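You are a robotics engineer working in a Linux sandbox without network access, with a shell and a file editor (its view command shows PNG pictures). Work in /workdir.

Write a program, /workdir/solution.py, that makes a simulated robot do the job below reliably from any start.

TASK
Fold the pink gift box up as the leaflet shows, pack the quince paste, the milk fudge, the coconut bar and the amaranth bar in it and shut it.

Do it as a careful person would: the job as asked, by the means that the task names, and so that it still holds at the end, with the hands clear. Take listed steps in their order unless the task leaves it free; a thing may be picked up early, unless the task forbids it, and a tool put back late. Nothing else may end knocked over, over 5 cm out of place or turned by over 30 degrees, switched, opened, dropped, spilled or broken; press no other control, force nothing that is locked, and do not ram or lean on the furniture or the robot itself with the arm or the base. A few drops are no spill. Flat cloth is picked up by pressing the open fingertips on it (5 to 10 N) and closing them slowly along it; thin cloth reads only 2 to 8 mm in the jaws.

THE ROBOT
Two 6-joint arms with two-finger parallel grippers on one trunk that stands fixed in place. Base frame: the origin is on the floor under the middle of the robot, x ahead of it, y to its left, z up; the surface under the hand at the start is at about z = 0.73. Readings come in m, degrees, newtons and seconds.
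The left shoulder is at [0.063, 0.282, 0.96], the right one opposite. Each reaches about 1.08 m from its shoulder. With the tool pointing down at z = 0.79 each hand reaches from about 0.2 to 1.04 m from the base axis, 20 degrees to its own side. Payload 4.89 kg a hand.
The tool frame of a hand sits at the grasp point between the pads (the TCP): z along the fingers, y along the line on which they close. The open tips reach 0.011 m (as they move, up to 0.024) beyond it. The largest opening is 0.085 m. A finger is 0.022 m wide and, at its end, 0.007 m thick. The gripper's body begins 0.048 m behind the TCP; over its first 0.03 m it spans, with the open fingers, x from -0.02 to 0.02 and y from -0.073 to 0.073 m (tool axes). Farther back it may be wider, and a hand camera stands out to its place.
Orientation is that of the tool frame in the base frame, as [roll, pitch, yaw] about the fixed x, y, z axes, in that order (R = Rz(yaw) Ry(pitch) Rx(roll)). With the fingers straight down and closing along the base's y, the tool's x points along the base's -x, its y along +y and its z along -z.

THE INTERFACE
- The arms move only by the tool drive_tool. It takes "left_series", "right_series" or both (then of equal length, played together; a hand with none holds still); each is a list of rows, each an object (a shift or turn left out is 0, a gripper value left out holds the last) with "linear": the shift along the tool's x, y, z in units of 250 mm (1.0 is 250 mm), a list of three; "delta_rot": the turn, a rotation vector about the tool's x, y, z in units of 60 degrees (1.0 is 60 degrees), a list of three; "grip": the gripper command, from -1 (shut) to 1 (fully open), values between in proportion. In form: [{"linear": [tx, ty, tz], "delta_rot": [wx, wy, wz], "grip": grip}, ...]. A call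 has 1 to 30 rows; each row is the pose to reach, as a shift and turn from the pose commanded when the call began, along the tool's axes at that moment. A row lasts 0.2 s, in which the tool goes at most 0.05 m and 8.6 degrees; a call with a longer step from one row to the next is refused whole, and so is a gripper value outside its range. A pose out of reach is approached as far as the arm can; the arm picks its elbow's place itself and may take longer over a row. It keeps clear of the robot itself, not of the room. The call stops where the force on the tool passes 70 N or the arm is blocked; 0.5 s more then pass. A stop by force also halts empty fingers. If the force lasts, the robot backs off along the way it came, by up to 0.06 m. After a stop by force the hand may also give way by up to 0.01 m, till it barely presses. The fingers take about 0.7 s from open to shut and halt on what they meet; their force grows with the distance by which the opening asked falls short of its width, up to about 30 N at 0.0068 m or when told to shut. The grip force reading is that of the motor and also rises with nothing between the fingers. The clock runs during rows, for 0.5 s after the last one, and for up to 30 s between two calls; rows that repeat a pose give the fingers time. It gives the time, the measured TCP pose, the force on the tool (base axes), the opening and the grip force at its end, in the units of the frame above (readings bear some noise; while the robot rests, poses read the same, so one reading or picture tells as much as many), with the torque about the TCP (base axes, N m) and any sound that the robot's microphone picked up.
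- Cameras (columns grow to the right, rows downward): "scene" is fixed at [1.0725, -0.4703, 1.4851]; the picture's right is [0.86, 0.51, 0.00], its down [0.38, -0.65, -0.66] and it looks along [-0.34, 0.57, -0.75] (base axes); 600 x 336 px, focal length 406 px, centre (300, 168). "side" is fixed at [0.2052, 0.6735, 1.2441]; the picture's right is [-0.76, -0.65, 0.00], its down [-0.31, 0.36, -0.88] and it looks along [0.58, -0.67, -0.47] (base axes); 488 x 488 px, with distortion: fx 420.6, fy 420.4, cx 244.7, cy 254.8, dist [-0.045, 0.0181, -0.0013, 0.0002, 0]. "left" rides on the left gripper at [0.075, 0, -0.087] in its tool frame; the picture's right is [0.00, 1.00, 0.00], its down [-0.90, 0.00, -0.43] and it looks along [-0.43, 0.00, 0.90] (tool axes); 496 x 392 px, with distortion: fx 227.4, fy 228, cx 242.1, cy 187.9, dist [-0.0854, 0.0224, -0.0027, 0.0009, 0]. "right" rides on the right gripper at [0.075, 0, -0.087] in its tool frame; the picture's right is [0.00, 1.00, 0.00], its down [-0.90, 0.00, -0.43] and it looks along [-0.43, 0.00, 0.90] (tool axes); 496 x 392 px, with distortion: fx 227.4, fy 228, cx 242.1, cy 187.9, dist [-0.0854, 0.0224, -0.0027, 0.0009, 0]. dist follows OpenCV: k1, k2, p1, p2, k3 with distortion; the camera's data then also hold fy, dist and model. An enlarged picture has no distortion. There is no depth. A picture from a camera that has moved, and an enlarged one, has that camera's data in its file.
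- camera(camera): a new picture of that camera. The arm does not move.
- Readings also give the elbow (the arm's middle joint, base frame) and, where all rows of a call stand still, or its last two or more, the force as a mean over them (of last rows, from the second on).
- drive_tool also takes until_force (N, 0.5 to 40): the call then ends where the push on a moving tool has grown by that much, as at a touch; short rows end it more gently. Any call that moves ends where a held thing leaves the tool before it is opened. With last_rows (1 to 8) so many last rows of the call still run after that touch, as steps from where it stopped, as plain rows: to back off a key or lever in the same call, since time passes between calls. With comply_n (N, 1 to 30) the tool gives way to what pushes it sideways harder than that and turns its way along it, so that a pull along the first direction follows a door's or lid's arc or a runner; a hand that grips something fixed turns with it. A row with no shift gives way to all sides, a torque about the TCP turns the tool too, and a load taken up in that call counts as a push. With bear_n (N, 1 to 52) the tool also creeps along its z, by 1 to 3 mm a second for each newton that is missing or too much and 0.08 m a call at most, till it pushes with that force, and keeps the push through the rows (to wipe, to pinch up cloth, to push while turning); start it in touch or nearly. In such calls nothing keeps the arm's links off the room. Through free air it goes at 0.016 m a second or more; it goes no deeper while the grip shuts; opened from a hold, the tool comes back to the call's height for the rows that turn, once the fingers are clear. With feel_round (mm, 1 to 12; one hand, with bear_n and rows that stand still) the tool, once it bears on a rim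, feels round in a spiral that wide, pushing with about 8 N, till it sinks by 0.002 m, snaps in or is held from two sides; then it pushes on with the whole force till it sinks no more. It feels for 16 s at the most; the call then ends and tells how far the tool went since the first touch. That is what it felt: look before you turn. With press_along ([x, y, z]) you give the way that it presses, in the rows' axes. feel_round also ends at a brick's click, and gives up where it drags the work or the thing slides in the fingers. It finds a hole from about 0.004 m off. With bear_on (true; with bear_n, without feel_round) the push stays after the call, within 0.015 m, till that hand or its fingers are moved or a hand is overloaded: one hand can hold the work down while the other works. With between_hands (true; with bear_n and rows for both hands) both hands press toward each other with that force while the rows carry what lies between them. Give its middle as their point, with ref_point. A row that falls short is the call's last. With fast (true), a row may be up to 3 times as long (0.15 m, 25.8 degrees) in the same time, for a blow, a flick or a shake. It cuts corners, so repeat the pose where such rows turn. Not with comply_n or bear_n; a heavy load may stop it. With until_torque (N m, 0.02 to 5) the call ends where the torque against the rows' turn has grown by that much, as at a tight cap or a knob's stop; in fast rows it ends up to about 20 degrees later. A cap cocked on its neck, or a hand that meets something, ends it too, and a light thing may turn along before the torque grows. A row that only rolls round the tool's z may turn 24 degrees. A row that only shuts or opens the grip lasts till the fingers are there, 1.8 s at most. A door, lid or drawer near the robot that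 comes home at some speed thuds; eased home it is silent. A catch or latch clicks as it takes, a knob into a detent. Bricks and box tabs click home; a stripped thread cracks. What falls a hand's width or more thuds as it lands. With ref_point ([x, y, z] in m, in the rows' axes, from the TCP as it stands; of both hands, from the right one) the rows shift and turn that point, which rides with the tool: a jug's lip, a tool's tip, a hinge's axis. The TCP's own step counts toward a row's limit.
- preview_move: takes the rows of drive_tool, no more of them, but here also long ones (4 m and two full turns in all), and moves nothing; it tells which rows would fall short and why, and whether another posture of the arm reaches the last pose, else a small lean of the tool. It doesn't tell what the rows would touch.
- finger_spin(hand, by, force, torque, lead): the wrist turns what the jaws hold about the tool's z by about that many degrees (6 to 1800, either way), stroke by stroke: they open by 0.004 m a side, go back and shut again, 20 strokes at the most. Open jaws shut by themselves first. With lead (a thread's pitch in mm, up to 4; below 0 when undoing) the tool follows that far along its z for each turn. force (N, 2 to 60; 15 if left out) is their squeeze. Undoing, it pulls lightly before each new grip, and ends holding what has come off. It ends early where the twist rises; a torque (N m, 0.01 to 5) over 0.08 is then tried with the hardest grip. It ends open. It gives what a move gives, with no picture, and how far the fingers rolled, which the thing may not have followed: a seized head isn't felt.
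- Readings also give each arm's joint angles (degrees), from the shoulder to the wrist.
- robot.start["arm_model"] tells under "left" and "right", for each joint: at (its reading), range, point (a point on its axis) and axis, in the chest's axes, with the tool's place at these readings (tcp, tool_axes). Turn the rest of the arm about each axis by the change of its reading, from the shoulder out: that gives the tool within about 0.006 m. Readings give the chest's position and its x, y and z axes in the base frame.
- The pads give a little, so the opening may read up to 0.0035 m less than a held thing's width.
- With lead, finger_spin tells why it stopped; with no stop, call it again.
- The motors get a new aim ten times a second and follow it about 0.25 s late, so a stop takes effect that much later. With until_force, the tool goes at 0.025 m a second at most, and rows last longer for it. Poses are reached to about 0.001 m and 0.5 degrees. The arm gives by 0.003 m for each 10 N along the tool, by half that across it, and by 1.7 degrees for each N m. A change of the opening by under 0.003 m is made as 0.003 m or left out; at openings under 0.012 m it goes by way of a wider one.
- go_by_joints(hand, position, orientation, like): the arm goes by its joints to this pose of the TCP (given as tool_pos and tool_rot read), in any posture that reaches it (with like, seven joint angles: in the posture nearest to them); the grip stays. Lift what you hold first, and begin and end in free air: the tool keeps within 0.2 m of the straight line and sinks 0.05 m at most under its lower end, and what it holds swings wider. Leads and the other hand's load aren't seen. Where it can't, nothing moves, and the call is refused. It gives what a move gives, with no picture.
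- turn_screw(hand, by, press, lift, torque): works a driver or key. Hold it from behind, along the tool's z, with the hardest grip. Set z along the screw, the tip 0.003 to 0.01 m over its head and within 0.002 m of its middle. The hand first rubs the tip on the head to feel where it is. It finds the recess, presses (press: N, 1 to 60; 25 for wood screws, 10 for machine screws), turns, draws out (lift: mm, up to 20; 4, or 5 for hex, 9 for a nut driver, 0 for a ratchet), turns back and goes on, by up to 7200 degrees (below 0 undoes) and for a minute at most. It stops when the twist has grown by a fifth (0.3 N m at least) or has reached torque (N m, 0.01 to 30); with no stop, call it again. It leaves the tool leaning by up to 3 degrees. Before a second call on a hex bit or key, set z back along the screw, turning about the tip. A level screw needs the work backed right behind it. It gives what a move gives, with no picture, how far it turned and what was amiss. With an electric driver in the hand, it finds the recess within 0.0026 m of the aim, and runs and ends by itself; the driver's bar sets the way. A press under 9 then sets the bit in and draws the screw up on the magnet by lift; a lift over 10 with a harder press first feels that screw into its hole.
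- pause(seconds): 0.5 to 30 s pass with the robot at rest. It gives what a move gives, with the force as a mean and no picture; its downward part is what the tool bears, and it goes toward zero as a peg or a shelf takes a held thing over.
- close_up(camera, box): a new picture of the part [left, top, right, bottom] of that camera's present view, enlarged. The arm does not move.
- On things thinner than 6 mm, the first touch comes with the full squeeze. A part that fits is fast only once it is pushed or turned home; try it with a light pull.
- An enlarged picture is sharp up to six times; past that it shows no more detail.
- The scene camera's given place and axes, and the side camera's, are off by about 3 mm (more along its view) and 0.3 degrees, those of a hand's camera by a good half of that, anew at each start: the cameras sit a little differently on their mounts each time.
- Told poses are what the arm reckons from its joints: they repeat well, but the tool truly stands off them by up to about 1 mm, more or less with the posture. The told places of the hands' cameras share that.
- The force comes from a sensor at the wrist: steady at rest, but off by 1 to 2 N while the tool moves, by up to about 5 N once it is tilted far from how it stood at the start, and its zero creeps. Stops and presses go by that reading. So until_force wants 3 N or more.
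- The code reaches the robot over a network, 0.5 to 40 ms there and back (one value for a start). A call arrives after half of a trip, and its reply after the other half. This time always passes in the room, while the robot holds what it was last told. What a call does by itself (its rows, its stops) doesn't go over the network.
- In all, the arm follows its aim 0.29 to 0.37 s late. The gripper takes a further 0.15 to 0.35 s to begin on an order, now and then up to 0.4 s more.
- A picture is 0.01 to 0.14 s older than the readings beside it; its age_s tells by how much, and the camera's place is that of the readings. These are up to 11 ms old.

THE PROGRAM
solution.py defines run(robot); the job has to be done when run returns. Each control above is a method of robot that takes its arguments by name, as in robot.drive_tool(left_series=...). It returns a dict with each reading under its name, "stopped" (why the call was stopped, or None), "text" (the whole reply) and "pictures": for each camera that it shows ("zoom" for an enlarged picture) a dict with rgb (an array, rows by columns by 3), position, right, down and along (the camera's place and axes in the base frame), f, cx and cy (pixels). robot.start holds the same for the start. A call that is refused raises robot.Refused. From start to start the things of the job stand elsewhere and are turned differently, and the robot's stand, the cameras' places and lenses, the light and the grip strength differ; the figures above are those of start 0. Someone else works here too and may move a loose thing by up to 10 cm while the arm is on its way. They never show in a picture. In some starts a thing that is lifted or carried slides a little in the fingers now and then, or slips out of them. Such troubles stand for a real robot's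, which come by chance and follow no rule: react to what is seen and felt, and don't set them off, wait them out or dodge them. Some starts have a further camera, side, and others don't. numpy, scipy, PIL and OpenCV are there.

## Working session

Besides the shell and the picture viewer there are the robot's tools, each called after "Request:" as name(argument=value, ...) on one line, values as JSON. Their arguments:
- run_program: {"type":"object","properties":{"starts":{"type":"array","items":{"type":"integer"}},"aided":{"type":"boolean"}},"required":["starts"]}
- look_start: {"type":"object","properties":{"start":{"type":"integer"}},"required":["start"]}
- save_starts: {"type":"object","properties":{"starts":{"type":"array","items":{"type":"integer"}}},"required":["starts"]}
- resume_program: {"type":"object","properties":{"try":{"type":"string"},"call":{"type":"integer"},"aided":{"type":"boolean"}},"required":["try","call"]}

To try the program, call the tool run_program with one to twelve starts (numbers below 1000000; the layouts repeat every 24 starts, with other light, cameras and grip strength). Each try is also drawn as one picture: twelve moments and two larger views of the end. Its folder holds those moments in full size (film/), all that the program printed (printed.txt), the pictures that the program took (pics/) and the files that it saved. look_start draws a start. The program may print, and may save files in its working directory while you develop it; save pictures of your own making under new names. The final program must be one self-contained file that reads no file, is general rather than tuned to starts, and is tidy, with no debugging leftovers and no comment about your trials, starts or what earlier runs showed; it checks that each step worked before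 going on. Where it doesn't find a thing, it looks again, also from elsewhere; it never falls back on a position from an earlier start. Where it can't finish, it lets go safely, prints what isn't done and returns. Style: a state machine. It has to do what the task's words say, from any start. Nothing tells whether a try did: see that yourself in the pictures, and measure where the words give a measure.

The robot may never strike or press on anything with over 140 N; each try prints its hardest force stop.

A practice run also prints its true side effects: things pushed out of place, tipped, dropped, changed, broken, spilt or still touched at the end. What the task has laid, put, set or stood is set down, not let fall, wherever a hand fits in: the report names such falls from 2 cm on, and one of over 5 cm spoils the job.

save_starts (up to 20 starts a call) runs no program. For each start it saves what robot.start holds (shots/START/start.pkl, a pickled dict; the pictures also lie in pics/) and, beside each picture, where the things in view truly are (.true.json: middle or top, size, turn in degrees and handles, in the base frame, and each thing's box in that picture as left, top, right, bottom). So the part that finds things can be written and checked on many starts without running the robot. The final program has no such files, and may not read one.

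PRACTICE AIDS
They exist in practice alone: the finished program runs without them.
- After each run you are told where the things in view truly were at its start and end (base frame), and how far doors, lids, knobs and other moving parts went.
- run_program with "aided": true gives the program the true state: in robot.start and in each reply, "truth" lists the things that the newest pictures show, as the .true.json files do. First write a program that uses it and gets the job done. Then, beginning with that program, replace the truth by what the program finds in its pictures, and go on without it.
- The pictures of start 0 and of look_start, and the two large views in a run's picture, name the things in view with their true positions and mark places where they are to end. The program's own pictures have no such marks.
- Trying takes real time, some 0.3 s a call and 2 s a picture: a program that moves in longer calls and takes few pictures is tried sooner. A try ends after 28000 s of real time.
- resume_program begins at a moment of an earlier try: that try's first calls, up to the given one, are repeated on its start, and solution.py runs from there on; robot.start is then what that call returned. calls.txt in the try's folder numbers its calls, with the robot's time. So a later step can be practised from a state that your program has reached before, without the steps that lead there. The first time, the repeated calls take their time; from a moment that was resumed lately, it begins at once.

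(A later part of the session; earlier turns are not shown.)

```bash
cd /workdir; cat src/e_folds.py src/f_moves.py
```

```text
# -------- Folding -----------------------------------------------------------------------------------------------------

# Each motion takes the box's frame as its working hand sees it. A crease keeps only about three fifths of its bend,
# so free panels are bent far over and held there while the card sets.
SETTING_TIME = 5
TIPPING_LEAN, UNDER_LEAN, BASE_LEAN = (46, -110, -110), (52, 5, -90), (25, 180, -90)
PINCH_LEAN, PINCH_X = (28, 180, 180), -32
FLAP_LEAN, FLAP_X = (14, 180, 180), -22
UPRIGHT, WALL_Y = (0, 0, -90), -6
CLOSING_ROUND = ((64.5, 26, 46), (67.5, 22, 40), (70.5, 16, 34), (73.5, 11, 28), (76.5, 10, 22), (76.5, 10, 22))
BACKING_LEAN = (44, 127, 112)
WAY_BEHIND = (((-200, 50, 150), (30, 165, 170)), ((-135, 92, 70), (44, 135, 120)), ((-15, 80, 40), BACKING_LEAN))
# Back wall's angle, lid's angle, place along the lid, X, the hand's lean and its gap from the card.
LID_LIFT = ((10, 7, 121, 61, (52, 5, -90), 10), (18, 14, 121, 61, (52, 8, -90), 10),
            (27, 21, 121, 60, (52, 15, -90), 9), (36, 28, 120, 59, (52, 25, -90), 7),
            (45, 35, 118, 58, (52, 38, -90), 4), (55, 42, 115, 58, (52, 50, -90), 0),
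            (60, 35, 70, 58, (52, 55, -90), 0), (68, 26, 25, 58, (52, 55, -90), 0), (78, 22, 3, 58, (52, 55, -90), 0))
# A panel's angle and the hand's lean at it.
BACK_EAR_LEANS = ((-20, 52, 45, -105), (0, 52, 30, -118), (20, 52, 15, -118), (40, 51, -3, -118), (60, 45, -20, -112),
                  (80, 38, -25, -105), (120, 38, -30, -105), (160, 34, -40, -95))
WING_LEANS = ((-30, 50, 40, -90), (0, 50, 30, -90), (60, 50, -10, -90), (110, 50, -40, -90), (150, 50, -60, -90))


def lean_at(angle, leans):
    angles, *columns = zip(*leans)
    return [np.interp(angle, angles, column) for column in columns]


def press_base(arms, box, x=-40, y=2, lean=BASE_LEAN):
    """The holding hand presses the base on the table, and goes on pressing."""
    arms.fly({box.holder: [box.corner((x, y, 22), lean), box.corner((x, y, 6), lean)]})
    arms.bear(box.holder, 25, stay=True)


def release_base(arms, box):
    arms.lift_off(box.holder)
    arms.fly({box.holder: [box.tips((-90, 0, 110), BASE_LEAN)]})


def behind_lid(box, wall, lid, along, x, lean, gap=0):
    """The waypoint that touches the lid (along > 0) or the back wall from outside, `along` mm from their hinge."""
    angle = wall + lid if along > 0 else wall
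    push = np.array([0, -sin(angle), cos(angle)])
    crease = np.array([x, HALF_DEPTH + WALL * cos(wall), CARD / 2 + WALL * sin(wall)])
    point = crease + along * np.array([0, cos(angle), sin(angle)])
    return box.corner(point - push * (CARD / 2 + gap), lean, push + (-0.05, 0, 0))


def under_lid(box, point):
    return box.corner(point, UNDER_LEAN, (-0.3, 0, 1))


def approach_blank(arms, box):
    """The holding hand goes over the front wall, the working hand beside the lid."""
    arms.fly({box.holder: [box.corner((-20, -65, z), TIPPING_LEAN) for z in (90, 10)],
              box.worker: [under_lid(box, (130, 228, 120)), under_lid(box, (100, 228, 22))]})


def lift_lid(arms, box):
    """Tips the blank over the table's edge so that a finger gets under the lid, and lifts it with the back wall."""
    arms.move({box.holder: [box.corner((-20, -64, -11), TIPPING_LEAN)]}, stride=5)
    arms.fly({box.worker: [under_lid(box, (62, 226, 19))]}, stride=20)
    arms.move({box.holder: [box.corner((-20, -65, 10), TIPPING_LEAN)]}, stride=8)
    press_base(arms, box, -20, -8, TIPPING_LEAN)
    arms.move({box.worker: [behind_lid(box, *station) for station in LID_LIFT]}, stride=30)


def go_behind_lid(arms, box, wall, lid, along):
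    arms.fly({box.worker: [box.tips((180, 130, 90), (50, 40, -90)),
                           behind_lid(box, wall, lid, along, 55, (52, 52, -90), 10)]})


def set_back_wall(arms, box):
    """Bends the back wall far over the base and lets it spring back upright."""
    def at(angle, gap=0):
        lean = lean_at(angle, ((100, 52, 55, -90), (105, 52, 55, -85), (145, 42, 55, -45)))
        return behind_lid(box, angle, 0, -8, np.interp(angle, (90, 150), (56, 50)), lean, gap)

    arms.move({box.worker: [at(angle) for angle in (90, 105, 120, 135, 147, 158)]}, stride=30)
    arms.wait(SETTING_TIME)
    arms.fly({box.worker: [at(135), at(115), at(95), at(80, 12), box.tips((140, 115, 95), (45, 40, -90))]}, stride=30)


def set_front_wall(arms, box):
    """Lifts the front wall from below the table's edge, bends it far over and lets it spring back upright."""
    def at(angle):
        push = np.array([0, sin(angle), cos(angle)])
        point = np.array([35, -HALF_DEPTH - 42 * cos(angle), CARD / 2 + 42 * sin(angle)]) - push * CARD / 2
        return box.corner(point, (np.interp(angle, (90, 150), (35, 12)), -70, -70), push if angle > 40 else (0, 1, 0.3))

    lean = (35, -70, -70)
    arms.fly({box.worker: [box.corner((100, -150, 100), lean), box.corner((35, -125, -25), lean, (0, 1, 0.3))]})
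    arms.move({box.worker: [at(angle) for angle in (-35, -20, *range(0, 136, 15), 146, 156)]}, stride=20)
    arms.wait(SETTING_TIME)
    arms.fly({box.worker: [at(135), at(115), at(95), at(75), box.tips((70, -90, 100), lean)]}, stride=25)


def pinching(box, x, y, z, lean):
    """The waypoint that shuts the jaws on upright card."""
    return *box.tips((x, y, z), lean, 2)[:2], 0


def pinch(arms, hand, waypoint, what):
    arms.move({hand: [waypoint] * 3})
    if arms.width(hand) < CARD / 2:
        raise Setback(f"the fingers missed the {what}")


def pinch_front_wall(arms, box):
    arms.fly({box.holder: [box.tips((PINCH_X + dx, y, z), PINCH_LEAN, 30)
                           for dx, y, z in ((-70, -60, 130), (-19, -56, 66), (0, -56, 30))]})
    pinch(arms, box.holder, pinching(box, PINCH_X, -HALF_DEPTH, 30, PINCH_LEAN), "front wall")


def release_front_wall(arms, box):
    arms.grip(box.holder, 24)
    arms.fly({box.holder: [box.tips(point, PINCH_LEAN, 24) for point in ((PINCH_X - 19, -55, 66), (-150, -60, 125))]})


def slide_box(arms, box):
    """Slides the box, held by its front wall, to this pose."""
    arms.move({box.holder: [pinching(box, PINCH_X, -HALF_DEPTH, 30, PINCH_LEAN)]}, stride=15, swing=4)


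def on_ear(box, end, angle, lean, height=7):
    """The waypoint that pushes on the front (end = -1) or back (1) ear when it stands at this angle."""
    push = np.array([-sin(angle), -end * cos(angle), 0])
    z = height - tip_corners(attitude(*lean), 0)[:, 2].min()
    point = np.array([HALF_WIDTH + 32 * cos(angle), end * (HALF_DEPTH - 32 * sin(angle)), z])
    return box.touching(point - push * CARD / 2, lean, push)


def set_front_ear(arms, box):
    def at(angle, height=7):
        return on_ear(box, -1, angle, (18, angle - 90, -90), height)

    arms.fly({box.worker: [at(-45, 75), at(-45)]})
    arms.move({box.worker: [at(angle) for angle in np.linspace(-45, 160, 12)]}, stride=30)
    arms.wait(SETTING_TIME)
    arms.fly({box.worker: [at(135), at(110), at(90), at(72), at(72, 80)]}, stride=30)


def set_back_ear(arms, box):
    def at(angle):
        return on_ear(box, 1, angle, lean_at(angle, BACK_EAR_LEANS))

    arms.fly({box.worker: [box.tips((190, 20, 100), (45, 20, -90)), box.tips((170, 95, 30), (52, 45, -105)), at(-40)]})
    arms.move({box.worker: [at(angle) for angle in np.linspace(-40, 160, 14)]}, stride=30)
    arms.wait(SETTING_TIME)
    arms.fly({box.worker: [*map(at, (140, 120, 100, 85, 70)), box.tips((150, 0, 80), (40, -20, -100))]}, stride=30)


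def nudge_upright(arms, box, forward):
    """Pushes the lid `forward` degrees, which stands it and the sagged back wall up again."""
    def at(wall, lid, gap=0):
        return behind_lid(box, wall, lid, 25, 55, (52, 50, -90), gap)

    go_behind_lid(arms, box, 75, -20, 25)
    arms.move({box.worker: [at(80, -16), at(92, -12), at(92, forward)]}, stride=8)
    arms.wait(3)
    arms.fly({box.worker: [at(80, -16, 6)]}, stride=8)
    arms.fly({box.worker: [box.tips((180, 130, 90), (50, 40, -90))]})


def inner_finger(box, point, lean, width):
    """The waypoint that puts at a point the tip of the finger nearer to the box's middle."""
    across = attitude(*lean)[:, 1]
    return box.tips(np.asarray(point) + across * np.sign(across[0]) * (width / 2 + 3.2), lean, width)


def astride(box, stations):
    """Waypoints with a finger on either side of the side wall, for stations of X, Z and opening."""
    return [box.tips((x, WALL_Y, z), UPRIGHT, width) for x, z, width in stations]


def wrap_side_wall(arms, box):
    """Lifts the side from below, lays it over the ears and turns the inner wall down beside them."""
    y = WALL_Y

    def lifting(angle):
        radius = np.interp(angle, (0, 60), (104, 92))
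        point = (85.85 + radius * cos(angle) + 4 * sin(angle), np.interp(angle, (52, 90), (-41, y)),
                 CARD / 2 + radius * sin(angle) - 4 * cos(angle))
        lean = lean_at(angle, ((25, 35, -25, -90), (80, 35, -10, -90)))
        return inner_finger(box, point, lean, np.interp(angle, (25, 70), (0, 54)))

    def laying(angle, along=40):
        point = (85.3 - along * sin(angle) + 3 * cos(angle), y, 52.8 + along * cos(angle) + 2 * sin(angle))
        return inner_finger(box, point, lean_at(angle, ((0, 35, -10, -90), (62, 20, 0, -90), (115, 3, 0, -90))), 54)

    arms.fly({box.worker: [inner_finger(box, point, (35, -25, -90), 0) for point in ((212, -41, 70), (207, -41, -13))]})
    arms.move({box.worker: [lifting(angle) for angle in (-5, 0, 12, 25, 34, 43, 52, 61, 70, 80, 90)]}, stride=20)
    arms.move({box.worker: [laying(angle) for angle in (10, 25, 40, 55, 70, 85)]}, stride=15)
    turning_down = [laying(100, 43), laying(112, 46), inner_finger(box, (38, y, 28), UPRIGHT, 54)]
    arms.move({box.worker: turning_down + astride(box, CLOSING_ROUND)}, stride=6)


def rewrap_side_wall(arms, box):
    """One finger stands a side that has sprung back up again, the other turns its inner wall down."""
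    def at(x, z, tilt, width):
        return box.tips((x, WALL_Y, z), (tilt, 0, -90), width)

    arms.fly({box.worker: [at(125, 105, 40, 54), at(120, 52, 40, 54)]})
    turning_down = [at(67, 52, 40, 54), at(65.5, 43, 25, 50), at(65, 33, 10, 46)]
    arms.move({box.worker: turning_down + astride(box, CLOSING_ROUND)}, stride=6)


def seat_side_wall(arms, box):
    """Squeezes the inner wall against the outer one, so that its tabs stand over their slots.

    The inner finger stays on it while the jaws ease off, and strokes it down until the slots hold the tabs."""
    arms.move({box.worker: [(*box.tips((82.5, WALL_Y, 10), UPRIGHT, 10)[:2], 0)] * 5})
    x = box.from_base(arms.pose(box.worker)[0])[0]
    arms.move({box.worker: astride(box, [(x + 1.5, 10, 0)] * 2 + [(x + 3, 10, 9)] * 3)})
    arms.move({box.worker: astride(box, [(x + 3, 4.5, 9)] * 2)}, stride=2)
    arms.move({box.worker: astride(box, [(x, 5, 16)] * 2)})
    arms.fly({box.worker: astride(box, [(x, 62, 16)])}, stride=25)


def press_side_wall(arms, box, y):
    """Presses on the wall's top to drive its tabs into their slots."""
    arms.fly({box.worker: [box.tips((83, y, z), UPRIGHT) for z in (62, 58)]})
    arms.bear(box.worker, 15)
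    arms.lift_off(box.worker)


def pinch_flap(arms, box):
    arms.fly({box.holder: [box.tips((FLAP_X + dx, y, z), FLAP_LEAN, 40)
                           for dx, y, z in ((-140, 10, 240), (-13, 55, 228), (0, 55, 172))]})
    pinch(arms, box.holder, pinching(box, FLAP_X, 54.5, 172, FLAP_LEAN), "flap")


def release_flap(arms, box):
    arms.grip(box.holder, 30)
    arms.fly({box.holder: [box.tips((FLAP_X - 13, 55, 228), FLAP_LEAN, 30),
                           box.tips((-180, 10, 230), (25, 180, -130), 30)]})


def set_wing(arms, box):
    """Bends a wing far in from behind and lets it spring back square."""
    def at(angle):
        lean, push = lean_at(angle, WING_LEANS), np.array([-sin(angle), -cos(angle), 0])
        return box.touching(np.array([77.8 + 30 * cos(angle), 54 - 30 * sin(angle), 116]) - push * CARD / 2, lean, push)

    arms.fly({box.worker: [box.tips((190, 20, 150), (45, 20, -90)), box.tips((170, 95, 125), (50, 40, -90)), at(-30)]})
    arms.move({box.worker: [at(angle) for angle in np.linspace(-30, 146, 12)]}, stride=30)
    arms.wait(SETTING_TIME)
    arms.fly({box.worker: [*map(at, (125, 100, 80, 65)), box.tips((170, 0, 130), (45, -10, -90))]}, stride=30)


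def back_box(arms, box):
    """The holding hand stands behind the back wall, so that the box cannot slide away."""
    arms.fly({box.holder: [box.tips(*station) for station in WAY_BEHIND]})
    arms.fly({box.holder: [box.corner((0, 53.6, 36), BACKING_LEAN, (0, -1, 0))]}, stride=15)


def leave_back(arms, box):
    arms.fly({box.holder: [box.tips(*station) for station in WAY_BEHIND[::-1]]})


def set_flap(arms, box):
    """The hand that pinches the flap bends it forward about its crease and lets go.

    It eases the lid back meanwhile, so that the hand turns no further than level and the arm stays off the table."""
    position, axes, _ = pinching(box, FLAP_X, 54.5, 172, FLAP_LEAN)
    hinge, crease = box.to_base([(0, 54.5, RIM), (0, 54.5, RIM + LID)])

    def at(angle, width=None, off=0.0):
        bend, ease = (turn(heading(box.yaw), part) for part in (angle, np.interp(angle, (66, 102), (0, -12))))
        return hinge + ease @ (crease - hinge + bend @ (position + UP * off - crease)), ease @ bend @ axes, width

    arms.move({box.holder: [at(angle) for angle in np.linspace(0, 102, 9)]})
    arms.wait(SETTING_TIME)
    arms.move({box.holder: [at(angle) for angle in (90, 78, 66)]})
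    arms.grip(box.holder, 30)
    arms.fly({box.holder: [at(66, 30, 0.05)]})


def tuck_flap(arms, box, lid, flap):
    """One finger draws the lid down by the flap and, with the other on the lid, steers it in behind the front wall."""
    def at(lid, flap, gap=0.0):
        down_flap, down_lid = np.array([0, -sin(lid + flap), cos(lid + flap)]), np.array([0, sin(lid), -cos(lid)])
        out = np.array([0, cos(lid + flap), sin(lid + flap)])
        on_flap = 29 * down_flap + out * CARD / 2
        from_lid = on_flap - np.array([0, cos(lid), sin(lid)]) * CARD / 2
        chord = down_lid * (from_lid @ down_lid + math.sqrt(38 ** 2 - np.cross(from_lid, down_lid)[0] ** 2)) - from_lid
        tilt = max(math.degrees(math.atan2(chord[2], chord[1])), 15 - lid / 4, 4)
        across = np.array([0, cos(tilt), sin(tilt)])
        crease = np.array([0, HALF_DEPTH, RIM]) - LID * down_lid
        return box.tips(crease + on_flap + out * (gap + max(0, 6.5 * across @ out)) + 19 * across, (tilt, -90, 0), 38)

    arms.fly({box.worker: [at(lid, flap, 45), at(lid, flap, 8)]})
    drawing = ((3, 68), (15, 74), (30, 84), (45, 96))
    arms.move({box.worker: [at(max(lid, angle), bend) for angle, bend in drawing]}, stride=12)
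    steering = ((55, 111), (61, 119), (65, 117), (69, 110))
    arms.move({box.worker: [at(max(lid, angle), bend) for angle, bend in steering]}, stride=5)


def press_lid(arms, box):
    """The back finger takes the lid over and presses it home."""
    def at(lid, tilt):
        out, across = np.array([0, cos(lid), sin(lid)]), np.array([0, cos(tilt), sin(tilt)])
        point = np.array([0, HALF_DEPTH - 73 * sin(lid), RIM + 73 * cos(lid)])
        return box.tips(point + out * (CARD / 2 + max(0, -6.5 * across @ out)) - 19 * across, (tilt, -90, 0), 38)

    closing = ((71, 20), (75, 8), (81, -4), (87, -10), (91.5, -12))
    arms.move({box.worker: [at(*station) for station in closing]}, stride=8)
    arms.wait(SETTING_TIME)
    arms.fly({box.worker: [arms.raised(box.worker, 120)]})


# -------- Moving the blank --------------------------------------------------------------------------------------------

# The blank is folded with its front wall over the table's near edge, where a finger can get under the card.
OVERHANG_Y, INLAND_Y = 21, 64
BLANK_MIDDLE = np.array([0.0, 45.0, 0.0])
DRAG_LEAN = (14, -40, -40)
DRAG_SPOTS = ((172, 28), (172, -28), (112, 25), (108, -76), (108, 76), (100, 172), (42, 230), (42, -80))
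# Round the box the hands come low in these rectangles; a sweet behind it would be awkward to fetch.
HAND_ZONES = ((-232, 232, -60, 122), (55, 220, 212, 270), (-160, 160, 0, 420))


def footprint(frame, *bounds):
    """Base-frame points round a rectangle of a frame."""
    return frame.to_base(edge_points(rectangle(*bounds))[0])


def choose_site(table):
    """The place on the near edge that has most room either side, as the hand nearer to it sees it."""
    room = table.grid.gauge(table.behind_edge & ~table.bare)
    yaw = -90 - math.degrees(math.atan(table.edge[0]))
    sites = [BoxFrame((np.polyval(table.edge, y) + OVERHANG_Y / 1000, y, TABLE_HEIGHT), yaw, 1 if y < 0.025 else -1)
             for y in np.arange(-0.15, 0.151, 0.005)]
    return max(sites, key=lambda site: min(room(footprint(site, -285, 285, 0, 215)), 50) - abs(site.origin[1]))


def drag_plan(box, site):
    """The poses through which the blank is dragged. Large turns are made where it lies well on the table."""
    angle = wrapped(site.yaw - box.yaw)
    count = max(1, math.ceil(abs(angle) / 50))
    poses = [box]
    for stage in range(1, count):
        yaw = box.yaw + angle * stage / count
        poses.append(BoxFrame(site.to_base((0, 135, 0)) - turn(UP, yaw) @ BLANK_MIDDLE / 1000, yaw))
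    return poses + [site.facing(1)]


def between(first, last, share):
    """The blank's pose part of the way through a drag."""
    yaw = first.yaw + wrapped(last.yaw - first.yaw) * share
    middle = first.to_base(BLANK_MIDDLE) * (1 - share) + last.to_base(BLANK_MIDDLE) * share
    return BoxFrame(middle - turn(UP, yaw) @ BLANK_MIDDLE / 1000, yaw)


def swept_outlines(poses):
    """The ground that the blank passes over."""
    return [outline for first, last in zip(poses, poses[1:]) for share in np.linspace(0, 1, 15)
            for outline in folded(between(first, last, share), {}, OUTLINES).values()]


def drag_holds(arms, table, first, last, flat):
    """Where each hand is to press for a drag: on small outer panels that lie flat, as far apart as can be."""
    middle = BoxFrame(first.origin, -90 - wrapped(last.yaw - first.yaw) / 2)
    spots = np.array([(side * x, y, 0.0) for x, y in DRAG_SPOTS for side in (1, -1) if flat or y < 0])
    starts, ends = first.to_base(spots), last.to_base(spots)
    near_edge = np.minimum(table.inland(starts), table.inland(ends)) < 25
    holds, faults = {}, {}
    for frame in (middle, middle.mirror()):
        holds[frame.worker] = [BoxFrame(start, frame.yaw, frame.side).corner((0, 0, 0), DRAG_LEAN) for start in starts]
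        stretch = np.array([arms.stretch(frame.worker, hold) for hold in holds[frame.worker]])
        faults[frame.worker] = (stretch > ARM_REACH - 0.02) | near_edge
    crossed = np.minimum(starts[:, None, 1] - starts[:, 1], ends[:, None, 1] - ends[:, 1]) < 0.17
    span = np.linalg.norm(spots[:, None] - spots, axis=2) * ~(crossed | faults["left"][:, None] | faults["right"])
    if not span.any():
        raise Setback("the blank is out of reach")
    return {hand: holds[hand][index] for hand, index in zip(HANDS, np.unravel_index(span.argmax(), span.shape))}


def hover(arms, holds, height):
    arms.fly({hand: [(position + UP * height / 1000, axes, 0)] for hand, (position, axes, _) in holds.items()})


def drag_blank(arms, holds, first, last):
    """Both hands press on the blank and slide it from one pose to the other."""
    hover(arms, holds, 6)
    pressing = {"bear_n": 10, "press_along": (attitude(*DRAG_LEAN).T @ DOWN).tolist()}
    arms.move({hand: [(*arms.aim[hand], None)] * 8 for hand in HANDS}, **pressing)
    arms.settle(*HANDS)
    poses = [between(first, last, share) for share in np.linspace(0, 1, 17)[1:]]
    arms.move({hand: [(pose.to_base(first.from_base(position)), pose.axes @ first.axes.T @ axes, None)
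                      for pose in poses] for hand, (position, axes) in arms.aim.items()}, **pressing)
    arms.lift_off(*HANDS)
    arms.fly({hand: [arms.raised(hand, 50)] for hand in HANDS})


# -------- Moving the sweets -------------------------------------------------------------------------------------------

FINGER_ROOM, JAW_STEP = 12, 3.1
# How far (mm) the jaws close past each sweet's length or width: a steady hold that leaves no dent.
SQUASH = {"quince paste": {SWEET_LENGTH: 4.8, SWEET_WIDTH: 3.6}, "milk fudge": {SWEET_LENGTH: 6.5, SWEET_WIDTH: 4.5},
          "coconut bar": {SWEET_LENGTH: 2.9, SWEET_WIDTH: 2.6}, "amaranth bar": {SWEET_LENGTH: 6.5, SWEET_WIDTH: 4.8}}
LEAST_SQUEEZE = 0.4
BACK_ROW, FRONT_ROW, SLOT_X = 24.5, -16.5, 35
# For the back row the hand leans further, away from the standing lid.
PACKING_TILTS = (20, 6)


class Grip(BoxFrame):
    """A way to take a sweet, by its ends or across. The jaws close along X; the hand leans toward its camera, at -Y."""

    def __init__(self, origin, yaw, hand, span, tilt):
        super().__init__(origin, yaw)
        self.hand, self.span, self.tilt = hand, span, tilt

    def at(self, height, width=None):
        """The waypoint with the jaws this far open, or holding the sweet."""
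        return *self.tips((0, 0, height + 8), (self.tilt, -90, -90), width or self.span)[:2], width

    def open_at(self, height):
        return self.at(height, self.span + 2 * FINGER_ROOM)

    def moved(self, origin, yaw):
        return Grip(origin, yaw, self.hand, self.span, self.tilt)

    def leaning(self, tilt):
        return Grip(self.origin, self.yaw, self.hand, self.span, tilt)

    def fingers(self):
        return footprint(self, -self.span / 2 - FINGER_ROOM - 8, self.span / 2 + FINGER_ROOM + 8, -16, 13)

    def body(self):
        """The ground under the knuckles and the camera."""
        return np.vstack([footprint(self, -73, 73, -25 - self.tilt, 20),
                          footprint(self, -22, 22, -100 - 2 * self.tilt, 0)])

    def sweep(self):
        """The ground under them while the camera turns toward the robot."""
        return np.vstack([self.moved(self.origin, yaw).body() for yaw in np.linspace(self.yaw, -90, 7)])


def grips_on(sweet, hands, tilts, spans=(SWEET_LENGTH, SWEET_WIDTH)):
    """The grips on a sweet that do not have the camera on the far side."""
    yaws = [(wrapped(sweet.yaw + 90 * (span < SWEET_LENGTH) + half + 90) - 90, span)
            for span in spans for half in (0, 180)]
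    return [Grip(sweet.origin, yaw, hand, span, tilt)
            for yaw, span in yaws if abs(yaw + 90) < 105 for hand in hands for tilt in tilts]


def holding(arms, hand):
    """Whether something is between the pads. The motor's reading is noisy, so a low one is taken again."""
    if arms.squeeze(hand) < LEAST_SQUEEZE:
        arms.wait(0.5)
    return arms.squeeze(hand) >= LEAST_SQUEEZE


def close_on_sweet(arms, grip, name):
    """Takes the sweet, keeping still until the jaws have settled; tells whether it is held."""
    arms.fly({grip.hand: [grip.open_at(0)]}, stride=16)
    position, axes, _ = grip.at(0)
    arms.move({grip.hand: [(position, axes, grip.span + 4)] * 3})
    for further in (0, JAW_STEP):
        arms.move({grip.hand: [(position, axes, grip.span - SQUASH[name][grip.span] - further)] * 12})
        arms.wait(0.5)
        if holding(arms, grip.hand):
            return True
    return False


def carry(arms, hand, way, **options):
    """Moves a sweet along a way, and stops if it slips out."""
    def watch():
        if not holding(arms, hand):
            raise Setback("the sweet has slipped out of the fingers")

    arms.fly({hand: way}, watch=watch, **options)
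    watch()


def set_down(arms, grip):
    """Sets the sweet on the table. If it seems to be gone, the fingers open just clear of where it may lie."""
    height = 0.5 if holding(arms, grip.hand) else 16
    arms.fly({grip.hand: [grip.at(height)]}, stride=14)
    arms.move({grip.hand: [grip.open_at(height)] * 2})
    arms.fly({grip.hand: [grip.open_at(90)]})


def put_back(arms, grip, way):
    """Goes back along the way of a sweet and sets it down where it was taken."""
    arms.settle(grip.hand)
    nearest = np.argmin([np.linalg.norm(waypoint[0] - arms.aim[grip.hand][0]) for waypoint in way])
    arms.fly({grip.hand: way[:max(nearest, 1)][::-1]})
    set_down(arms, grip)


def in_box(grip, box, x, y, z, roll=0):
    """A waypoint for a hand with a sweet. Rolling it keeps its knuckles off the side wall."""
    position, axes, _ = box.tips((x, y, z), (grip.tilt, -90, -90), SWEET_LENGTH)
    tips, rolled = box.to_base((x, y, z)), turn(box.axes[:, 1], -roll * box.side)
    return tips + rolled @ (position - tips), rolled @ axes, None


def way_to_box(grip, box, row):
    """Low over the table and well outside the wing, then in over the side wall."""
    x, y, _ = box.from_base(grip.origin)
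    side = math.copysign(1, x)
    stations = (side * max(abs(x), 225), y, 40), (side * 225, -10, 45), (side * 160, -15, 80), (SLOT_X, row - 15, 82, 6)
    return [grip.at(30), *(in_box(grip, box, *station) for station in stations)]


def way_into_box(grip, box, row, floor):
    return [in_box(grip, box, SLOT_X, row, z, 11) for z in (50, floor + 14.2)]


def release_in_box(arms, grip, box, row):
    arms.grip(grip.hand, SWEET_LENGTH + 5)
    arms.fly({grip.hand: [in_box(grip, box, 28, row - 5, 60, 11),
                          box.tips((SLOT_X, -5, 125), (6, -90, -90), SWEET_LENGTH + 5)]})
```

```bash
cd /workdir; cat src/g_job.py; ls runs/087_start51 runs/087_start51/pics | tail -30; cat dev/b.sh dev/lg.sh
```

```text
# -------- The state machine -------------------------------------------------------------------------------------------

class State(Enum):
    SURVEY = auto()
    PARK = auto()
    DRAG = auto()
    BACK_WALL = auto()
    FRONT_WALL = auto()
    EARS = auto()
    SIDE_WALLS = auto()
    SLIDE = auto()
    PACK = auto()
    WINGS = auto()
    FLAP = auto()
    LID = auto()
    RECOVER = auto()
    GIVE_UP = auto()
    END = auto()


# How often a state may be entered: 4 times, unless it is listed here.
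MOST_VISITS = {State.SURVEY: 45, State.PARK: 14, State.DRAG: 16, State.EARS: 6, State.SIDE_WALLS: 6, State.PACK: 12,
               State.WINGS: 6, State.RECOVER: 14}
# The leaflet's steps in their order, each with the least angles of the hinges that show it done.
STEPS = {State.BACK_WALL: {"back wall": 70},
         State.FRONT_WALL: {"front wall": 75},
         State.EARS: {f"{hand} {end} ear": 78 for hand in HANDS for end in ("front", "back")},
         State.SIDE_WALLS: {f"{hand} inner wall": 90 for hand in HANDS},
         State.PACK: {},
         State.WINGS: {f"{hand} wing": 70 for hand in HANDS},
         State.FLAP: {"flap": 28},
         State.LID: {"lid": 85}}
# The ways a side wall may stand (outer wall, top, inner wall): flat, sprung back, wrapped loosely, locked.
LOOSE, LOCKED = (89, 88, 89), (90, 90, 90)
WALL_SHAPES = ((0, 0, 0), (30, 50, 0), (52, 50, 55), LOOSE, LOCKED)
# Where the hands look down on the table from; when something is not found, they take the next place.
VANTAGES = ((0.68, 0.2, 1.2), (0.62, 0.32, 1.17), (0.74, 0.16, 1.14))
LOOK_FROM = ((190, 10, 180), (33, 0, -90))
STAND_BY = ((290, 0, 170), UPRIGHT, OPENING)


class Job:
    """One method for each state: it does its step, measures the result and names the next state."""

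    def __init__(self, robot):
        self.arms = Arms(robot)
        self.eyes = Eyes(self.arms)
        self.grid = Grid(*AREA, 0.002)
        self.box = BoxFrame((0.75, 0, TABLE_HEIGHT), 0)
        self.table = self.site = None
        self.angles = {}
        self.sweets, self.packed = {}, {}
        self.holds = {}
        self.load = None
        self.visits = Counter()
        self.misses = 0

    def work(self, state=State.SURVEY):
        while state is not State.END:
            self.visits[state] += 1
            if self.visits[state] > MOST_VISITS.get(state, 4):
                state = State.GIVE_UP
            try:
                state = getattr(self, state.name.lower())()
            except (Setback, ValueError, self.arms.robot.Refused) as setback:
                print(f"{state.name}: {setback}")
                state = State.END if state is State.GIVE_UP else State.RECOVER

    # What is done, and what comes next

    def undone(self, step, hand=""):
        """The hinges, or the sweets, that a step still lacks."""
        if step is State.PACK:
            return [name for name in TINTS if name not in self.packed]
        return [hinge for hinge, least in STEPS[step].items()
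                if hinge.startswith(hand) and self.angles.get(hinge, 0) < least]

    def side_to_do(self, step, first):
        return next(box for box in (self.frame(first), self.frame(-first)) if self.undone(step, box.worker))

    def next_step(self):
        if not self.holds and self.misplaced():
            return State.PARK
        if self.off_site() > 1:
            return State.SLIDE if not self.undone(State.FRONT_WALL) else State.DRAG
        return next((step for step in STEPS if self.undone(step)), State.END)

    def packing_pose(self):
        return BoxFrame(self.site.to_base((0, INLAND_Y - OVERHANG_Y, 0)), self.site.yaw)

    def goal(self):
        """Where the box belongs: over the table's edge until its walls are up, then wholly on the table."""
        return self.site.facing(1) if self.undone(State.SIDE_WALLS) else self.packing_pose()

    def off_site(self):
        """How far the box is from there, in units of what is tolerable."""
        x, y, _ = self.goal().from_base(self.box.origin)
        slack = 1 if not self.angles else 2 if self.undone(State.SIDE_WALLS) else 5
        return max(abs(x) / 8, abs(y) / 3, abs(wrapped(self.box.yaw - self.site.yaw)) / 1.2) / slack

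    def frame(self, way=1):
        """The box as the hand nearer to its site sees it, or (way = -1) as the other one does."""
        return self.box.facing(way * self.site.side)

    # Looking

    def views_from_above(self):
        x, y, z = VANTAGES[self.misses % len(VANTAGES)]
        self.arms.fly({hand: [(np.array([x, way * y, z]), attitude(0, 0, 180), OPENING)]
                       for hand, way in zip(HANDS, (1, -1))})
        views = []
        for hand, way in zip(HANDS, (1, -1)):
            half = ((0.47, 0.55), (0.47, -0.1), (1.12, 0.6), (1.12, -0.1))
            views += self.eyes.look(np.array([(ahead, way * side, TABLE_HEIGHT) for ahead, side in half]), hand)
        return views

    def find_box(self, views):
        """Searches the whole table for the box; tells whether its model fits what was found."""
        yaws = self.site.yaw + np.arange(-60, 61, 4) if self.angles else range(-180, 180, 4)
        box = search_box(views, self.box, self.angles, yaws)
        if self.angles:
            box = search_box(views, box, self.angles, box.yaw + np.arange(-20, 21, 4))
        else:
            self.eyes.balance(views, box)
        box, agreement = fit_box(views, box, self.angles)
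        if agreement > 0.3:
            self.box = box
        return agreement > 0.3

    def inspect_blank(self, views):
        """Looks at the blank closely from two sides with each hand, which also shows how the cameras sit."""
        x, y, _ = self.box.to_base(BLANK_MIDDLE)
        for ahead, camera in ((0.03, 180), (0.0, 90)):
            self.arms.fly({hand: [(np.array([min(x + ahead, 0.76), y + way * 0.12, TABLE_HEIGHT + 0.19]),
                                   attitude(0, 0, way * camera), OPENING)] for hand, way in zip(HANDS, (1, -1))})
            views = views + self.eyes.look(box_points(self.box, {}), *HANDS)
        self.box = fit_box(views, self.box, {}, mounts=self.eyes.mounts)[0]

    def inspect_box(self):
        """Measures the pose of the standing box from both sides."""
        self.arms.fly({box.worker: [box.tips(*LOOK_FROM)] for box in (self.frame(), self.frame(-1))})
        views = self.eyes.look(box_points(self.box, self.angles), *HANDS)
        box, agreement = fit_box(views, self.box, self.angles)
        if agreement < 0.35:
            raise Setback("the box is not where it was")
        self.box = box

    def verify(self, views):
        if not in_place(views, self.box, self.angles):
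            raise Setback("the box has been moved")

    def examine(self, box, settings):
        """The working hand looks at the box and notes which of these settings its hinges have."""
        self.arms.fly({box.worker: [box.tips(*LOOK_FROM)]})
        views = self.eyes.look(box_points(self.box, *({**self.angles, **setting} for setting in settings)), box.worker)
        self.angles.update(likeliest(views, self.box, self.angles, settings))
        self.verify(views)
        return views[0]

    def find_sweets(self, views):
        """Searches the table, and then the box, for the sweets not yet packed; tells whether all are found."""
        names = self.undone(State.PACK)
        allowed = self.table.open_ground()
        if self.angles:
            allowed &= ~grown(self.grid.paint([footprint(self.box, -86, 86, -54, 54)]), 6)
        self.sweets = named(search_sweets(views, self.grid, range(0, 180, 15), len(names), allowed), names)
        missing = [name for name in names if name not in self.sweets]
        if missing and not self.undone(State.SIDE_WALLS):
            self.find_in_box(missing[0])
        return len(self.sweets) + len(self.packed) == len(TINTS)

    def find_in_box(self, name):
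        """Looks into the box for a sweet besides those that are known to be there."""
        box = self.frame()
        self.stand_by()
        grid = Grid(box.origin - 0.12, box.origin + 0.12, 0.0015)
        free = grid.paint([footprint(box, -64, 64, -37, 37)]) & ~grid.paint(map(Sweet.outline, self.packed.values()))
        self.arms.fly({box.worker: [box.tips(point, UPRIGHT, OPENING) for point in ((120, -20, 170), (0, 15, 240))]})
        views = self.eyes.look(footprint(box, -90, 90, -60, 60), box.worker)
        for sweet in search_sweets(views, grid, range(0, 180, 6), 1, free, box.origin):
            self.packed[name] = sweet

    # Holding the box

    def hold(self, box, take, release):
        """This frame's holding hand takes the box over from its working hand."""
        if box.holder not in self.holds:
            self.holds[box.holder] = release, box
            take(self.arms, box)
        self.let_go(box.worker)

    def let_go(self, hand):
        if hand in self.holds:
            release, box = self.holds.pop(hand)
            release(self.arms, box)

    def stand_by(self, *hands):
        frames = [box for box in (self.site, self.site.mirror()) if box.worker in (hands or HANDS)]
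        self.arms.fly({box.worker: [box.tips(*STAND_BY)] for box in frames})

    def free_hands(self):
        """Puts back what is being carried, lets the box go and lifts both hands clear."""
        if self.load:
            put_back(self.arms, *self.load)
        self.load = None
        for hand in sorted(HANDS, key=lambda hand: hand in self.holds):
            self.arms.settle(hand)
            self.let_go(hand)
            self.arms.withdraw(hand)

    # Making room for the work

    def box_side(self, thing):
        """1 for a thing to the right of the box's site, -1 for one to its left."""
        return 1 if self.site.facing(1).from_base(thing.origin)[0] > 0 else -1

    def nearest_hand(self, sweet):
        return self.site.facing(self.box_side(sweet)).worker

    def busy_ground(self):
        outlines = [footprint(self.site, *zone) for zone in HAND_ZONES]
        if not self.angles:
            outlines += swept_outlines(drag_plan(self.box, self.site))
        return self.grid.gauge(self.grid.paint(outlines))

    def neighbours(self, name):
        outlines = [sweet.outline() for other, sweet in self.sweets.items() if other != name]
        return self.grid.gauge(self.grid.paint(outlines))

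    def other_things(self):
        return self.grid.gauge(self.table.behind_edge & ~self.table.bare)

    def box_ground(self, box):
        """The ground under the standing box and its spread wings."""
        return self.grid.gauge(self.grid.paint([footprint(box, -90, 90, -56, 56), footprint(box, -122, 122, 48, 60)]))

    def standing_ground(self):
        return self.box_ground(self.box) if self.angles else self.grid.gauge(self.grid.paint([]))

    def reaches(self, grip):
        return self.arms.stretch(grip.hand, grip.at(100)) < ARM_REACH

    def packing_grip(self, name, tilt):
        """The best grip by a sweet's ends that leads on to the box; None if it cannot be taken so where it lies."""
        sweet, neighbours, things = self.sweets[name], self.neighbours(name), self.other_things()
        box = self.box_ground(self.packing_pose() if self.undone(State.SIDE_WALLS) else self.box)
        grips = [grip for grip in grips_on(sweet, [self.nearest_hand(sweet)], [tilt], [SWEET_LENGTH])
                 if self.reaches(grip) and neighbours(grip.fingers()) > 3 and box(grip.sweep()) > 8
                 and abs(self.site.from_base(sweet.origin)[0]) > 160]
        return max(grips, key=lambda grip: min(things(grip.sweep()), 15) - abs(grip.yaw + 90) / 20, default=None)

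    def misplaced(self):
        """The sweets that lie in the work's way or cannot be taken well."""
        busy, folding = self.busy_ground(), self.undone(State.SIDE_WALLS)
        return [name for name, sweet in self.sweets.items()
                if (folding and busy(sweet.outline()) < 8)
                or not all(self.packing_grip(name, tilt) for tilt in PACKING_TILTS)]

    def parking_grip(self, name):
        """The grip that has most room round a sweet."""
        sweet = self.sweets[name]
        neighbours, box, things = self.neighbours(name), self.standing_ground(), self.other_things()
        grips = list(filter(self.reaches, grips_on(sweet, HANDS, (6, 18, 30))))
        if not grips:
            raise Setback(f"the {name} is out of reach")
        return max(grips, key=lambda grip: 4 * min(neighbours(grip.fingers()), 8) + 8 * min(box(grip.body()), 6)
                   + min(things(grip.body()), 10) / 2 - grip.tilt / 6 + 20 * (grip.hand == self.nearest_hand(sweet)))

    def parking_place(self, name, grip):
        """The grip's pose at the roomiest place that is out of the work's way and easy to reach."""
        neighbours, box, things = self.neighbours(name), self.standing_ground(), self.other_things()
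        busy, brink, side = self.busy_ground(), self.grid.gauge(~self.table.bare), self.box_side(grip)
        spots = self.grid.points(TABLE_HEIGHT)[::3, ::3][self.table.bare[::3, ::3]]
        spots = spots[self.site.facing(side).from_base(spots)[:, 0] > 0]
        choices = []
        for yaw in (yaw for yaw in (-175, -90, -5) if abs(yaw - grip.yaw) < 135):
            goal = grip.moved((0, 0, 0), yaw)
            sweet = Sweet((0, 0, 0), yaw + 90 * (grip.span < SWEET_LENGTH))
            again = max(grips_on(sweet, [grip.hand], [6], [SWEET_LENGTH]), key=lambda again: side * again.yaw)
            outline, fingers, body = (spots[:, None] + points[::2] for points in (
                sweet.outline(), np.vstack([goal.fingers(), again.fingers()]), np.vstack([goal.body(), again.body()])))
            poses = [goal.at(100)] + [again.leaning(tilt).at(100) for tilt in PACKING_TILTS]
            stretch = np.max([self.arms.stretch(grip.hand, (spots + position, axes)) for position, axes, _ in poses], 0)
            room = np.min([busy(outline) - 14, brink(outline) - 6, neighbours(fingers) - 8, neighbours(outline) - 26,
                           (ARM_REACH - 0.015 - stretch) * 1000], 0)
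            passage = np.min([box((spots - grip.origin)[:, None] * share
                                  + grip.moved(grip.origin, grip.yaw + (yaw - grip.yaw) * share).body()[::2])
                              for share in np.linspace(0.125, 1, 8)], 0)
            score = (np.minimum(room, 12) * 4 + np.minimum(passage, 6) * 6 + np.minimum(things(body), 20) / 2
                     - np.linalg.norm(spots - grip.origin, axis=1) * 40 - abs(again.yaw + 90) / 30)
            choices.append((score.max(), room[score.argmax()], yaw, tuple(spots[score.argmax()])))
        _, room, yaw, spot = max(choices)
        if room < 0:
            raise Setback(f"there is no room to set the {name} aside")
        return grip.moved(spot, yaw)

    def sight_sweet(self, name, grip, heights):
        """Looks at a sweet from one height after another, as glare may hide it, and aims the grip anew."""
        sweet = self.sweets[name]
        for height in heights:
            self.arms.fly({grip.hand: [grip.open_at(height)]})
            found = confirm_sweet(*self.eyes.look(footprint(sweet, -55, 55, -45, 45), grip.hand), sweet)
            if found:
                self.sweets[name] = found
                return grip.moved(found.origin, grip.yaw + found.yaw - sweet.yaw)
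        raise Setback(f"the {name} is not where it was")

    def pick_up(self, name, grip):
        """Closes in on a sweet, looking on the way, and takes it. Returns the grip as made."""
        self.arms.fly({grip.hand: [grip.open_at(130)]})
        for heights in ((100, 140), (40, 70, 100)):
            grip = self.sight_sweet(name, grip, heights)
        self.arms.fly({grip.hand: [grip.open_at(30)]})
        if not close_on_sweet(self.arms, grip, name):
            self.arms.move({grip.hand: [grip.open_at(0)] * 2})
            raise Setback(f"the fingers missed the {name}")
        return grip

    def free_slot(self, hand):
        """The side and row for the next sweet, and the height of what it will lie on."""
        own = 1 if hand == "right" else -1
        packed = self.grid.gauge(self.grid.paint(map(Sweet.outline, self.packed.values())))
        for side, row in ((own, BACK_ROW), (own, FRONT_ROW), (-own, BACK_ROW), (-own, FRONT_ROW)):
            if packed(footprint(self.box.facing(side), SLOT_X - 33, SLOT_X + 33, row - 14, row + 14)) > 0:
                return side, row, CARD
        return own, BACK_ROW, CARD + SWEET_HEIGHT

    # The states

    def survey(self):
        """Finds the box and the sweets from above."""
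        views = self.views_from_above()
        found = self.find_box(views)
        if found:
            if not self.angles and (self.site is None or self.off_site() < 2):
                self.inspect_blank(views)
            if self.site is None:
                self.table = Table(views, self.grid, self.box)
            found = self.find_sweets(views)
        if not found:
            self.misses += 1
            return State.SURVEY if self.misses < 9 else State.GIVE_UP
        self.table.bare |= grown(self.grid.paint(map(Sweet.outline, self.sweets.values())), 9) & self.table.behind_edge
        self.site = self.site or choose_site(self.table)
        if self.angles:
            self.stand_by()
            self.inspect_box()
        return self.next_step()

    def park(self):
        """Sets aside a sweet that lies in the way."""
        name = max(self.misplaced(), key=lambda name: min(self.neighbours(name)(self.parking_grip(name).fingers()), 8))
        grip = self.parking_grip(name)
        goal = self.parking_place(name, grip)
        self.stand_by()
        grip = self.pick_up(name, grip)
        way = [grip.at(28), goal.at(28)]
        self.load = grip, way
        carry(self.arms, grip.hand, way[:1])
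        carry(self.arms, grip.hand, way[1:])
        set_down(self.arms, goal)
        self.load = None
        return State.SURVEY

    def drag(self):
        """Drags the blank to the table's edge."""
        first, last = drag_plan(self.box, self.site)[:2]
        holds = drag_holds(self.arms, self.table, first, last, flat=not self.angles)
        hover(self.arms, holds, 70)
        hover(self.arms, holds, 25)
        self.verify(self.eyes.look(box_points(self.box, self.angles), *HANDS))
        drag_blank(self.arms, holds, first, last)
        return State.SURVEY

    def back_wall(self):
        """Raises the back wall, with the lid on it."""
        box = self.frame()
        if self.angles.get("back wall", 0) < 30:
            self.let_go(box.holder)
            self.stand_by()
            approach_blank(self.arms, box)
            self.verify(self.eyes.look(box_points(self.box, self.angles), *HANDS))
            self.holds[box.holder] = release_base, box
            lift_lid(self.arms, box)
        else:
            self.hold(box, press_base, release_base)
            go_behind_lid(self.arms, box, self.angles["back wall"], self.angles["lid"], -8)
        set_back_wall(self.arms, box)
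        self.examine(box, [{"back wall": wall, "lid": lid} for wall in range(0, 96, 4) for lid in (0, -16)])
        if self.angles["back wall"] < 30:
            self.angles.clear()
            raise Setback("the finger missed the lid")
        self.arms.lift_off(box.holder)
        del self.holds[box.holder]
        return self.next_step()

    def front_wall(self):
        """Raises the front wall."""
        box = self.frame()
        self.hold(box, press_base, release_base)
        set_front_wall(self.arms, box)
        self.examine(box, [{"front wall": angle} for angle in range(90, -1, -5)])
        return self.next_step()

    def ears(self):
        """Turns in the two ears on one side."""
        box = self.side_to_do(State.EARS, -1)
        self.hold(box, pinch_front_wall, release_front_wall)
        self.arms.fly({box.worker: [box.tips(*LOOK_FROM)]})
        ears = self.undone(State.EARS, box.worker)
        for ear in ears:
            (set_front_ear if "front" in ear else set_back_ear)(self.arms, box)
        view = self.examine(box, [{"back wall": wall} for wall in range(72, 93, 4)])
        self.angles.update({ear: edge_angle(view, self.box, self.angles, ear) for ear in ears})
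        return self.next_step()

    def side_walls(self):
        """Wraps one side wall over its ears until its tabs click into the base."""
        box = self.side_to_do(State.SIDE_WALLS, 1)
        hinges = [f"{box.worker} {part}" for part in ("outer wall", "wall top", "inner wall")]
        self.hold(box, pinch_front_wall, release_front_wall)
        if (self.angles["lid"] < -8 or self.angles["back wall"] < 82) and self.visits[State.SIDE_WALLS] <= 2:
            nudge_upright(self.arms, box, 18)
            self.examine(box, [{"back wall": wall, "lid": lid} for wall in range(72, 93, 3) for lid in (-16, -8, 0)])
            return State.SIDE_WALLS
        self.arms.fly({box.worker: [box.tips(*LOOK_FROM)]})
        clicks = self.arms.clicks
        (wrap_side_wall if self.angles.get(hinges[0], 0) < 45 else rewrap_side_wall)(self.arms, box)
        seat_side_wall(self.arms, box)
        for y in (WALL_Y, 22, -28):
            if self.arms.clicks < clicks + 2:
                press_side_wall(self.arms, box, y)
        shapes = [shape for shape in WALL_SHAPES if shape != (LOOSE if self.arms.clicks > clicks else LOCKED)]
        self.examine(box, [dict(zip(hinges, shape)) for shape in shapes])
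        return self.next_step()

    def slide(self):
        """Brings the standing box to where it belongs."""
        box = self.frame(-1 if self.site.worker in self.holds else 1)
        self.hold(box, pinch_front_wall, release_front_wall)
        self.box = self.goal()
        box = self.box.facing(box.side)
        self.holds[box.holder] = release_front_wall, box
        slide_box(self.arms, box)
        self.let_go(box.holder)
        self.inspect_box()
        return self.next_step()

    def pack(self):
        """Sets the next sweet into the box, while the other hand watches that the box stays put."""
        name = self.undone(State.PACK)[0]
        hand = self.nearest_hand(self.sweets[name])
        side, row, floor = self.free_slot(hand)
        box, own = self.box.facing(side), self.box.facing(1 if hand == "right" else -1)
        self.arms.fly({hand: [own.tips(*STAND_BY)], own.holder: [own.mirror().tips(*LOOK_FROM)]})
        grip = self.pick_up(name, self.packing_grip(name, PACKING_TILTS[row < 0]))
        over, down = way_to_box(grip, box, row), way_into_box(grip, box, row, floor)
        self.load = grip, over + down
        carry(self.arms, hand, over[:3])
        self.verify(self.eyes.glance(box_points(self.box, self.angles), own.holder))
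        carry(self.arms, hand, over[3:])
        self.verify(self.eyes.glance(box_points(self.box, self.angles), own.holder))
        carry(self.arms, hand, down, stride=17)
        self.load = None
        release_in_box(self.arms, grip, box, row)
        slot = Sweet(box.to_base((SLOT_X, row, 0)), box.yaw)
        found = confirm_sweet(*self.eyes.look(footprint(box, -85, 85, -55, 55), hand), slot)
        self.stand_by(hand)
        if not found:
            return State.SURVEY
        self.packed[name] = Sweet(found.origin, found.yaw)
        del self.sweets[name]
        if not self.sweets:
            self.inspect_box()
        return self.next_step()

    def wings(self):
        """Turns in one of the lid's wings."""
        box = self.side_to_do(State.WINGS, -1)
        wing = f"{box.worker} wing"
        self.let_go(box.worker)
        self.hold(box, pinch_flap, release_flap)
        set_wing(self.arms, box)
        self.angles[wing] = edge_angle(self.examine(box, [{wing: 0}, {wing: 84}]), self.box, self.angles, wing)
        return self.next_step()

    def flap(self):
        """Bends the tuck flap."""
        box = self.frame()
        self.let_go(box.worker)
        self.hold(box, pinch_flap, release_flap)
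        self.holds[box.worker] = leave_back, box.mirror()
        back_box(self.arms, box.mirror())
        set_flap(self.arms, box)
        del self.holds[box.holder]
        self.examine(box.mirror(), [{"flap": flap, "lid": lid} for flap in range(0, 81, 4) for lid in (0, 6)])
        return self.next_step()

    def lid(self):
        """Closes the lid, with the flap tucked in."""
        box = self.frame(-1)
        self.hold(box, back_box, leave_back)
        tuck_flap(self.arms, box, self.angles["lid"], self.angles["flap"])
        self.let_go(box.holder)
        press_lid(self.arms, box)
        self.examine(box, [{"lid": 90, "flap": 90}] + [{"lid": lid, "flap": 52} for lid in range(0, 75, 4)]
                     + [{"lid": lid, "flap": 96} for lid in range(70, 85, 4)])
        return self.next_step()

    def recover(self):
        self.free_hands()
        return State.SURVEY

    def give_up(self):
        print("Not done:", ", ".join(part for step in STEPS for part in self.undone(step)))
        self.free_hands()
        return State.END


def run(robot):
    Job(robot).work()
runs/087_start51:
calls.txt
film
film.png
log.txt
pics
printed.txt
solution.py

runs/087_start51/pics:
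165_left.json
165_left.png
166_right.json
166_right.png
182_side.json
182_side.png
183_scene.json
183_scene.png
186_side.json
186_side.png
187_scene.json
187_scene.png
#!/bin/bash
# b.sh [STOP_AT] [state file] [experiment]
cd /workdir; cat src/[a-g]_*.py dev/wrap.py $3 > solution.py
[ -n "$1" ] && [ "$1" != - ] && echo "STOP_AT='$1'" >> solution.py
[ -n "$2" ] && [ "$2" != - ] && echo "RESUME='$(cat $2)'" >> solution.py
python3 -m py_compile solution.py && echo built; date
#!/bin/bash
# lg.sh RUN : only the unusual lines of each log
for d in /workdir/runs/$1_start*; do echo "== ${d##*_}: $(grep -c PARK $d/log.txt) parks, $(grep -c '^#.* DRAG' $d/log.txt) drags, $(tail -1 $d/log.txt)"; 
python3 - $d/log.txt <<'P'
import sys,re
for l in open(sys.argv[1]):
    l=l.rstrip()
    if l.startswith('[') or re.search(r'heard: click, click$',l) or ('wrap_side_wall' in l and 'left the tool' in l): continue
    if l.startswith('   pinch'):
        if not 1.5<float(re.search(r'w=([-\d.]+)',l)[1])<2.5: print(l)
        continue
    if l.startswith('   pick'):
        m=re.search(r'F=([-\d.]+)',l); e=re.findall(r'\[ ?([-\d.]+) +([-\d.]+)\]$',l)
        if 'None' in l or not e or max(abs(float(x)) for x in e[0])>4 or not (1.2 if ' qui ' in l else 5.5)<float(m[1])<(5 if ' qui ' in l else 14): print(l[:150])
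        continue
    if l.startswith('#'):
        m=re.search(r'e\((-?\d+),(-?\d+),(-?\d+)\)',l); odd=m and max(abs(int(x)) for x in m.groups())>3
        for a,b in re.findall(r'=(-?\d+)/(-?\d+)',l): odd=odd or abs(int(a)-int(b))>13
        m=re.search(r' (qui|mil|coc|ama) \[ ?([-\d.]+) +([-\d.]+)\] (-?\d+)',l)
        if m: odd=odd or abs(abs(float(m[2]))-35)>4 or min(abs(float(m[3])-24.5),abs(float(m[3])+16.5))>4 or abs(int(m[4]))>6
        if odd or 'RECOVER' in l or 'GIVE' in l: print(l[:170])
        continue
    print(l[:190])
P
done
```

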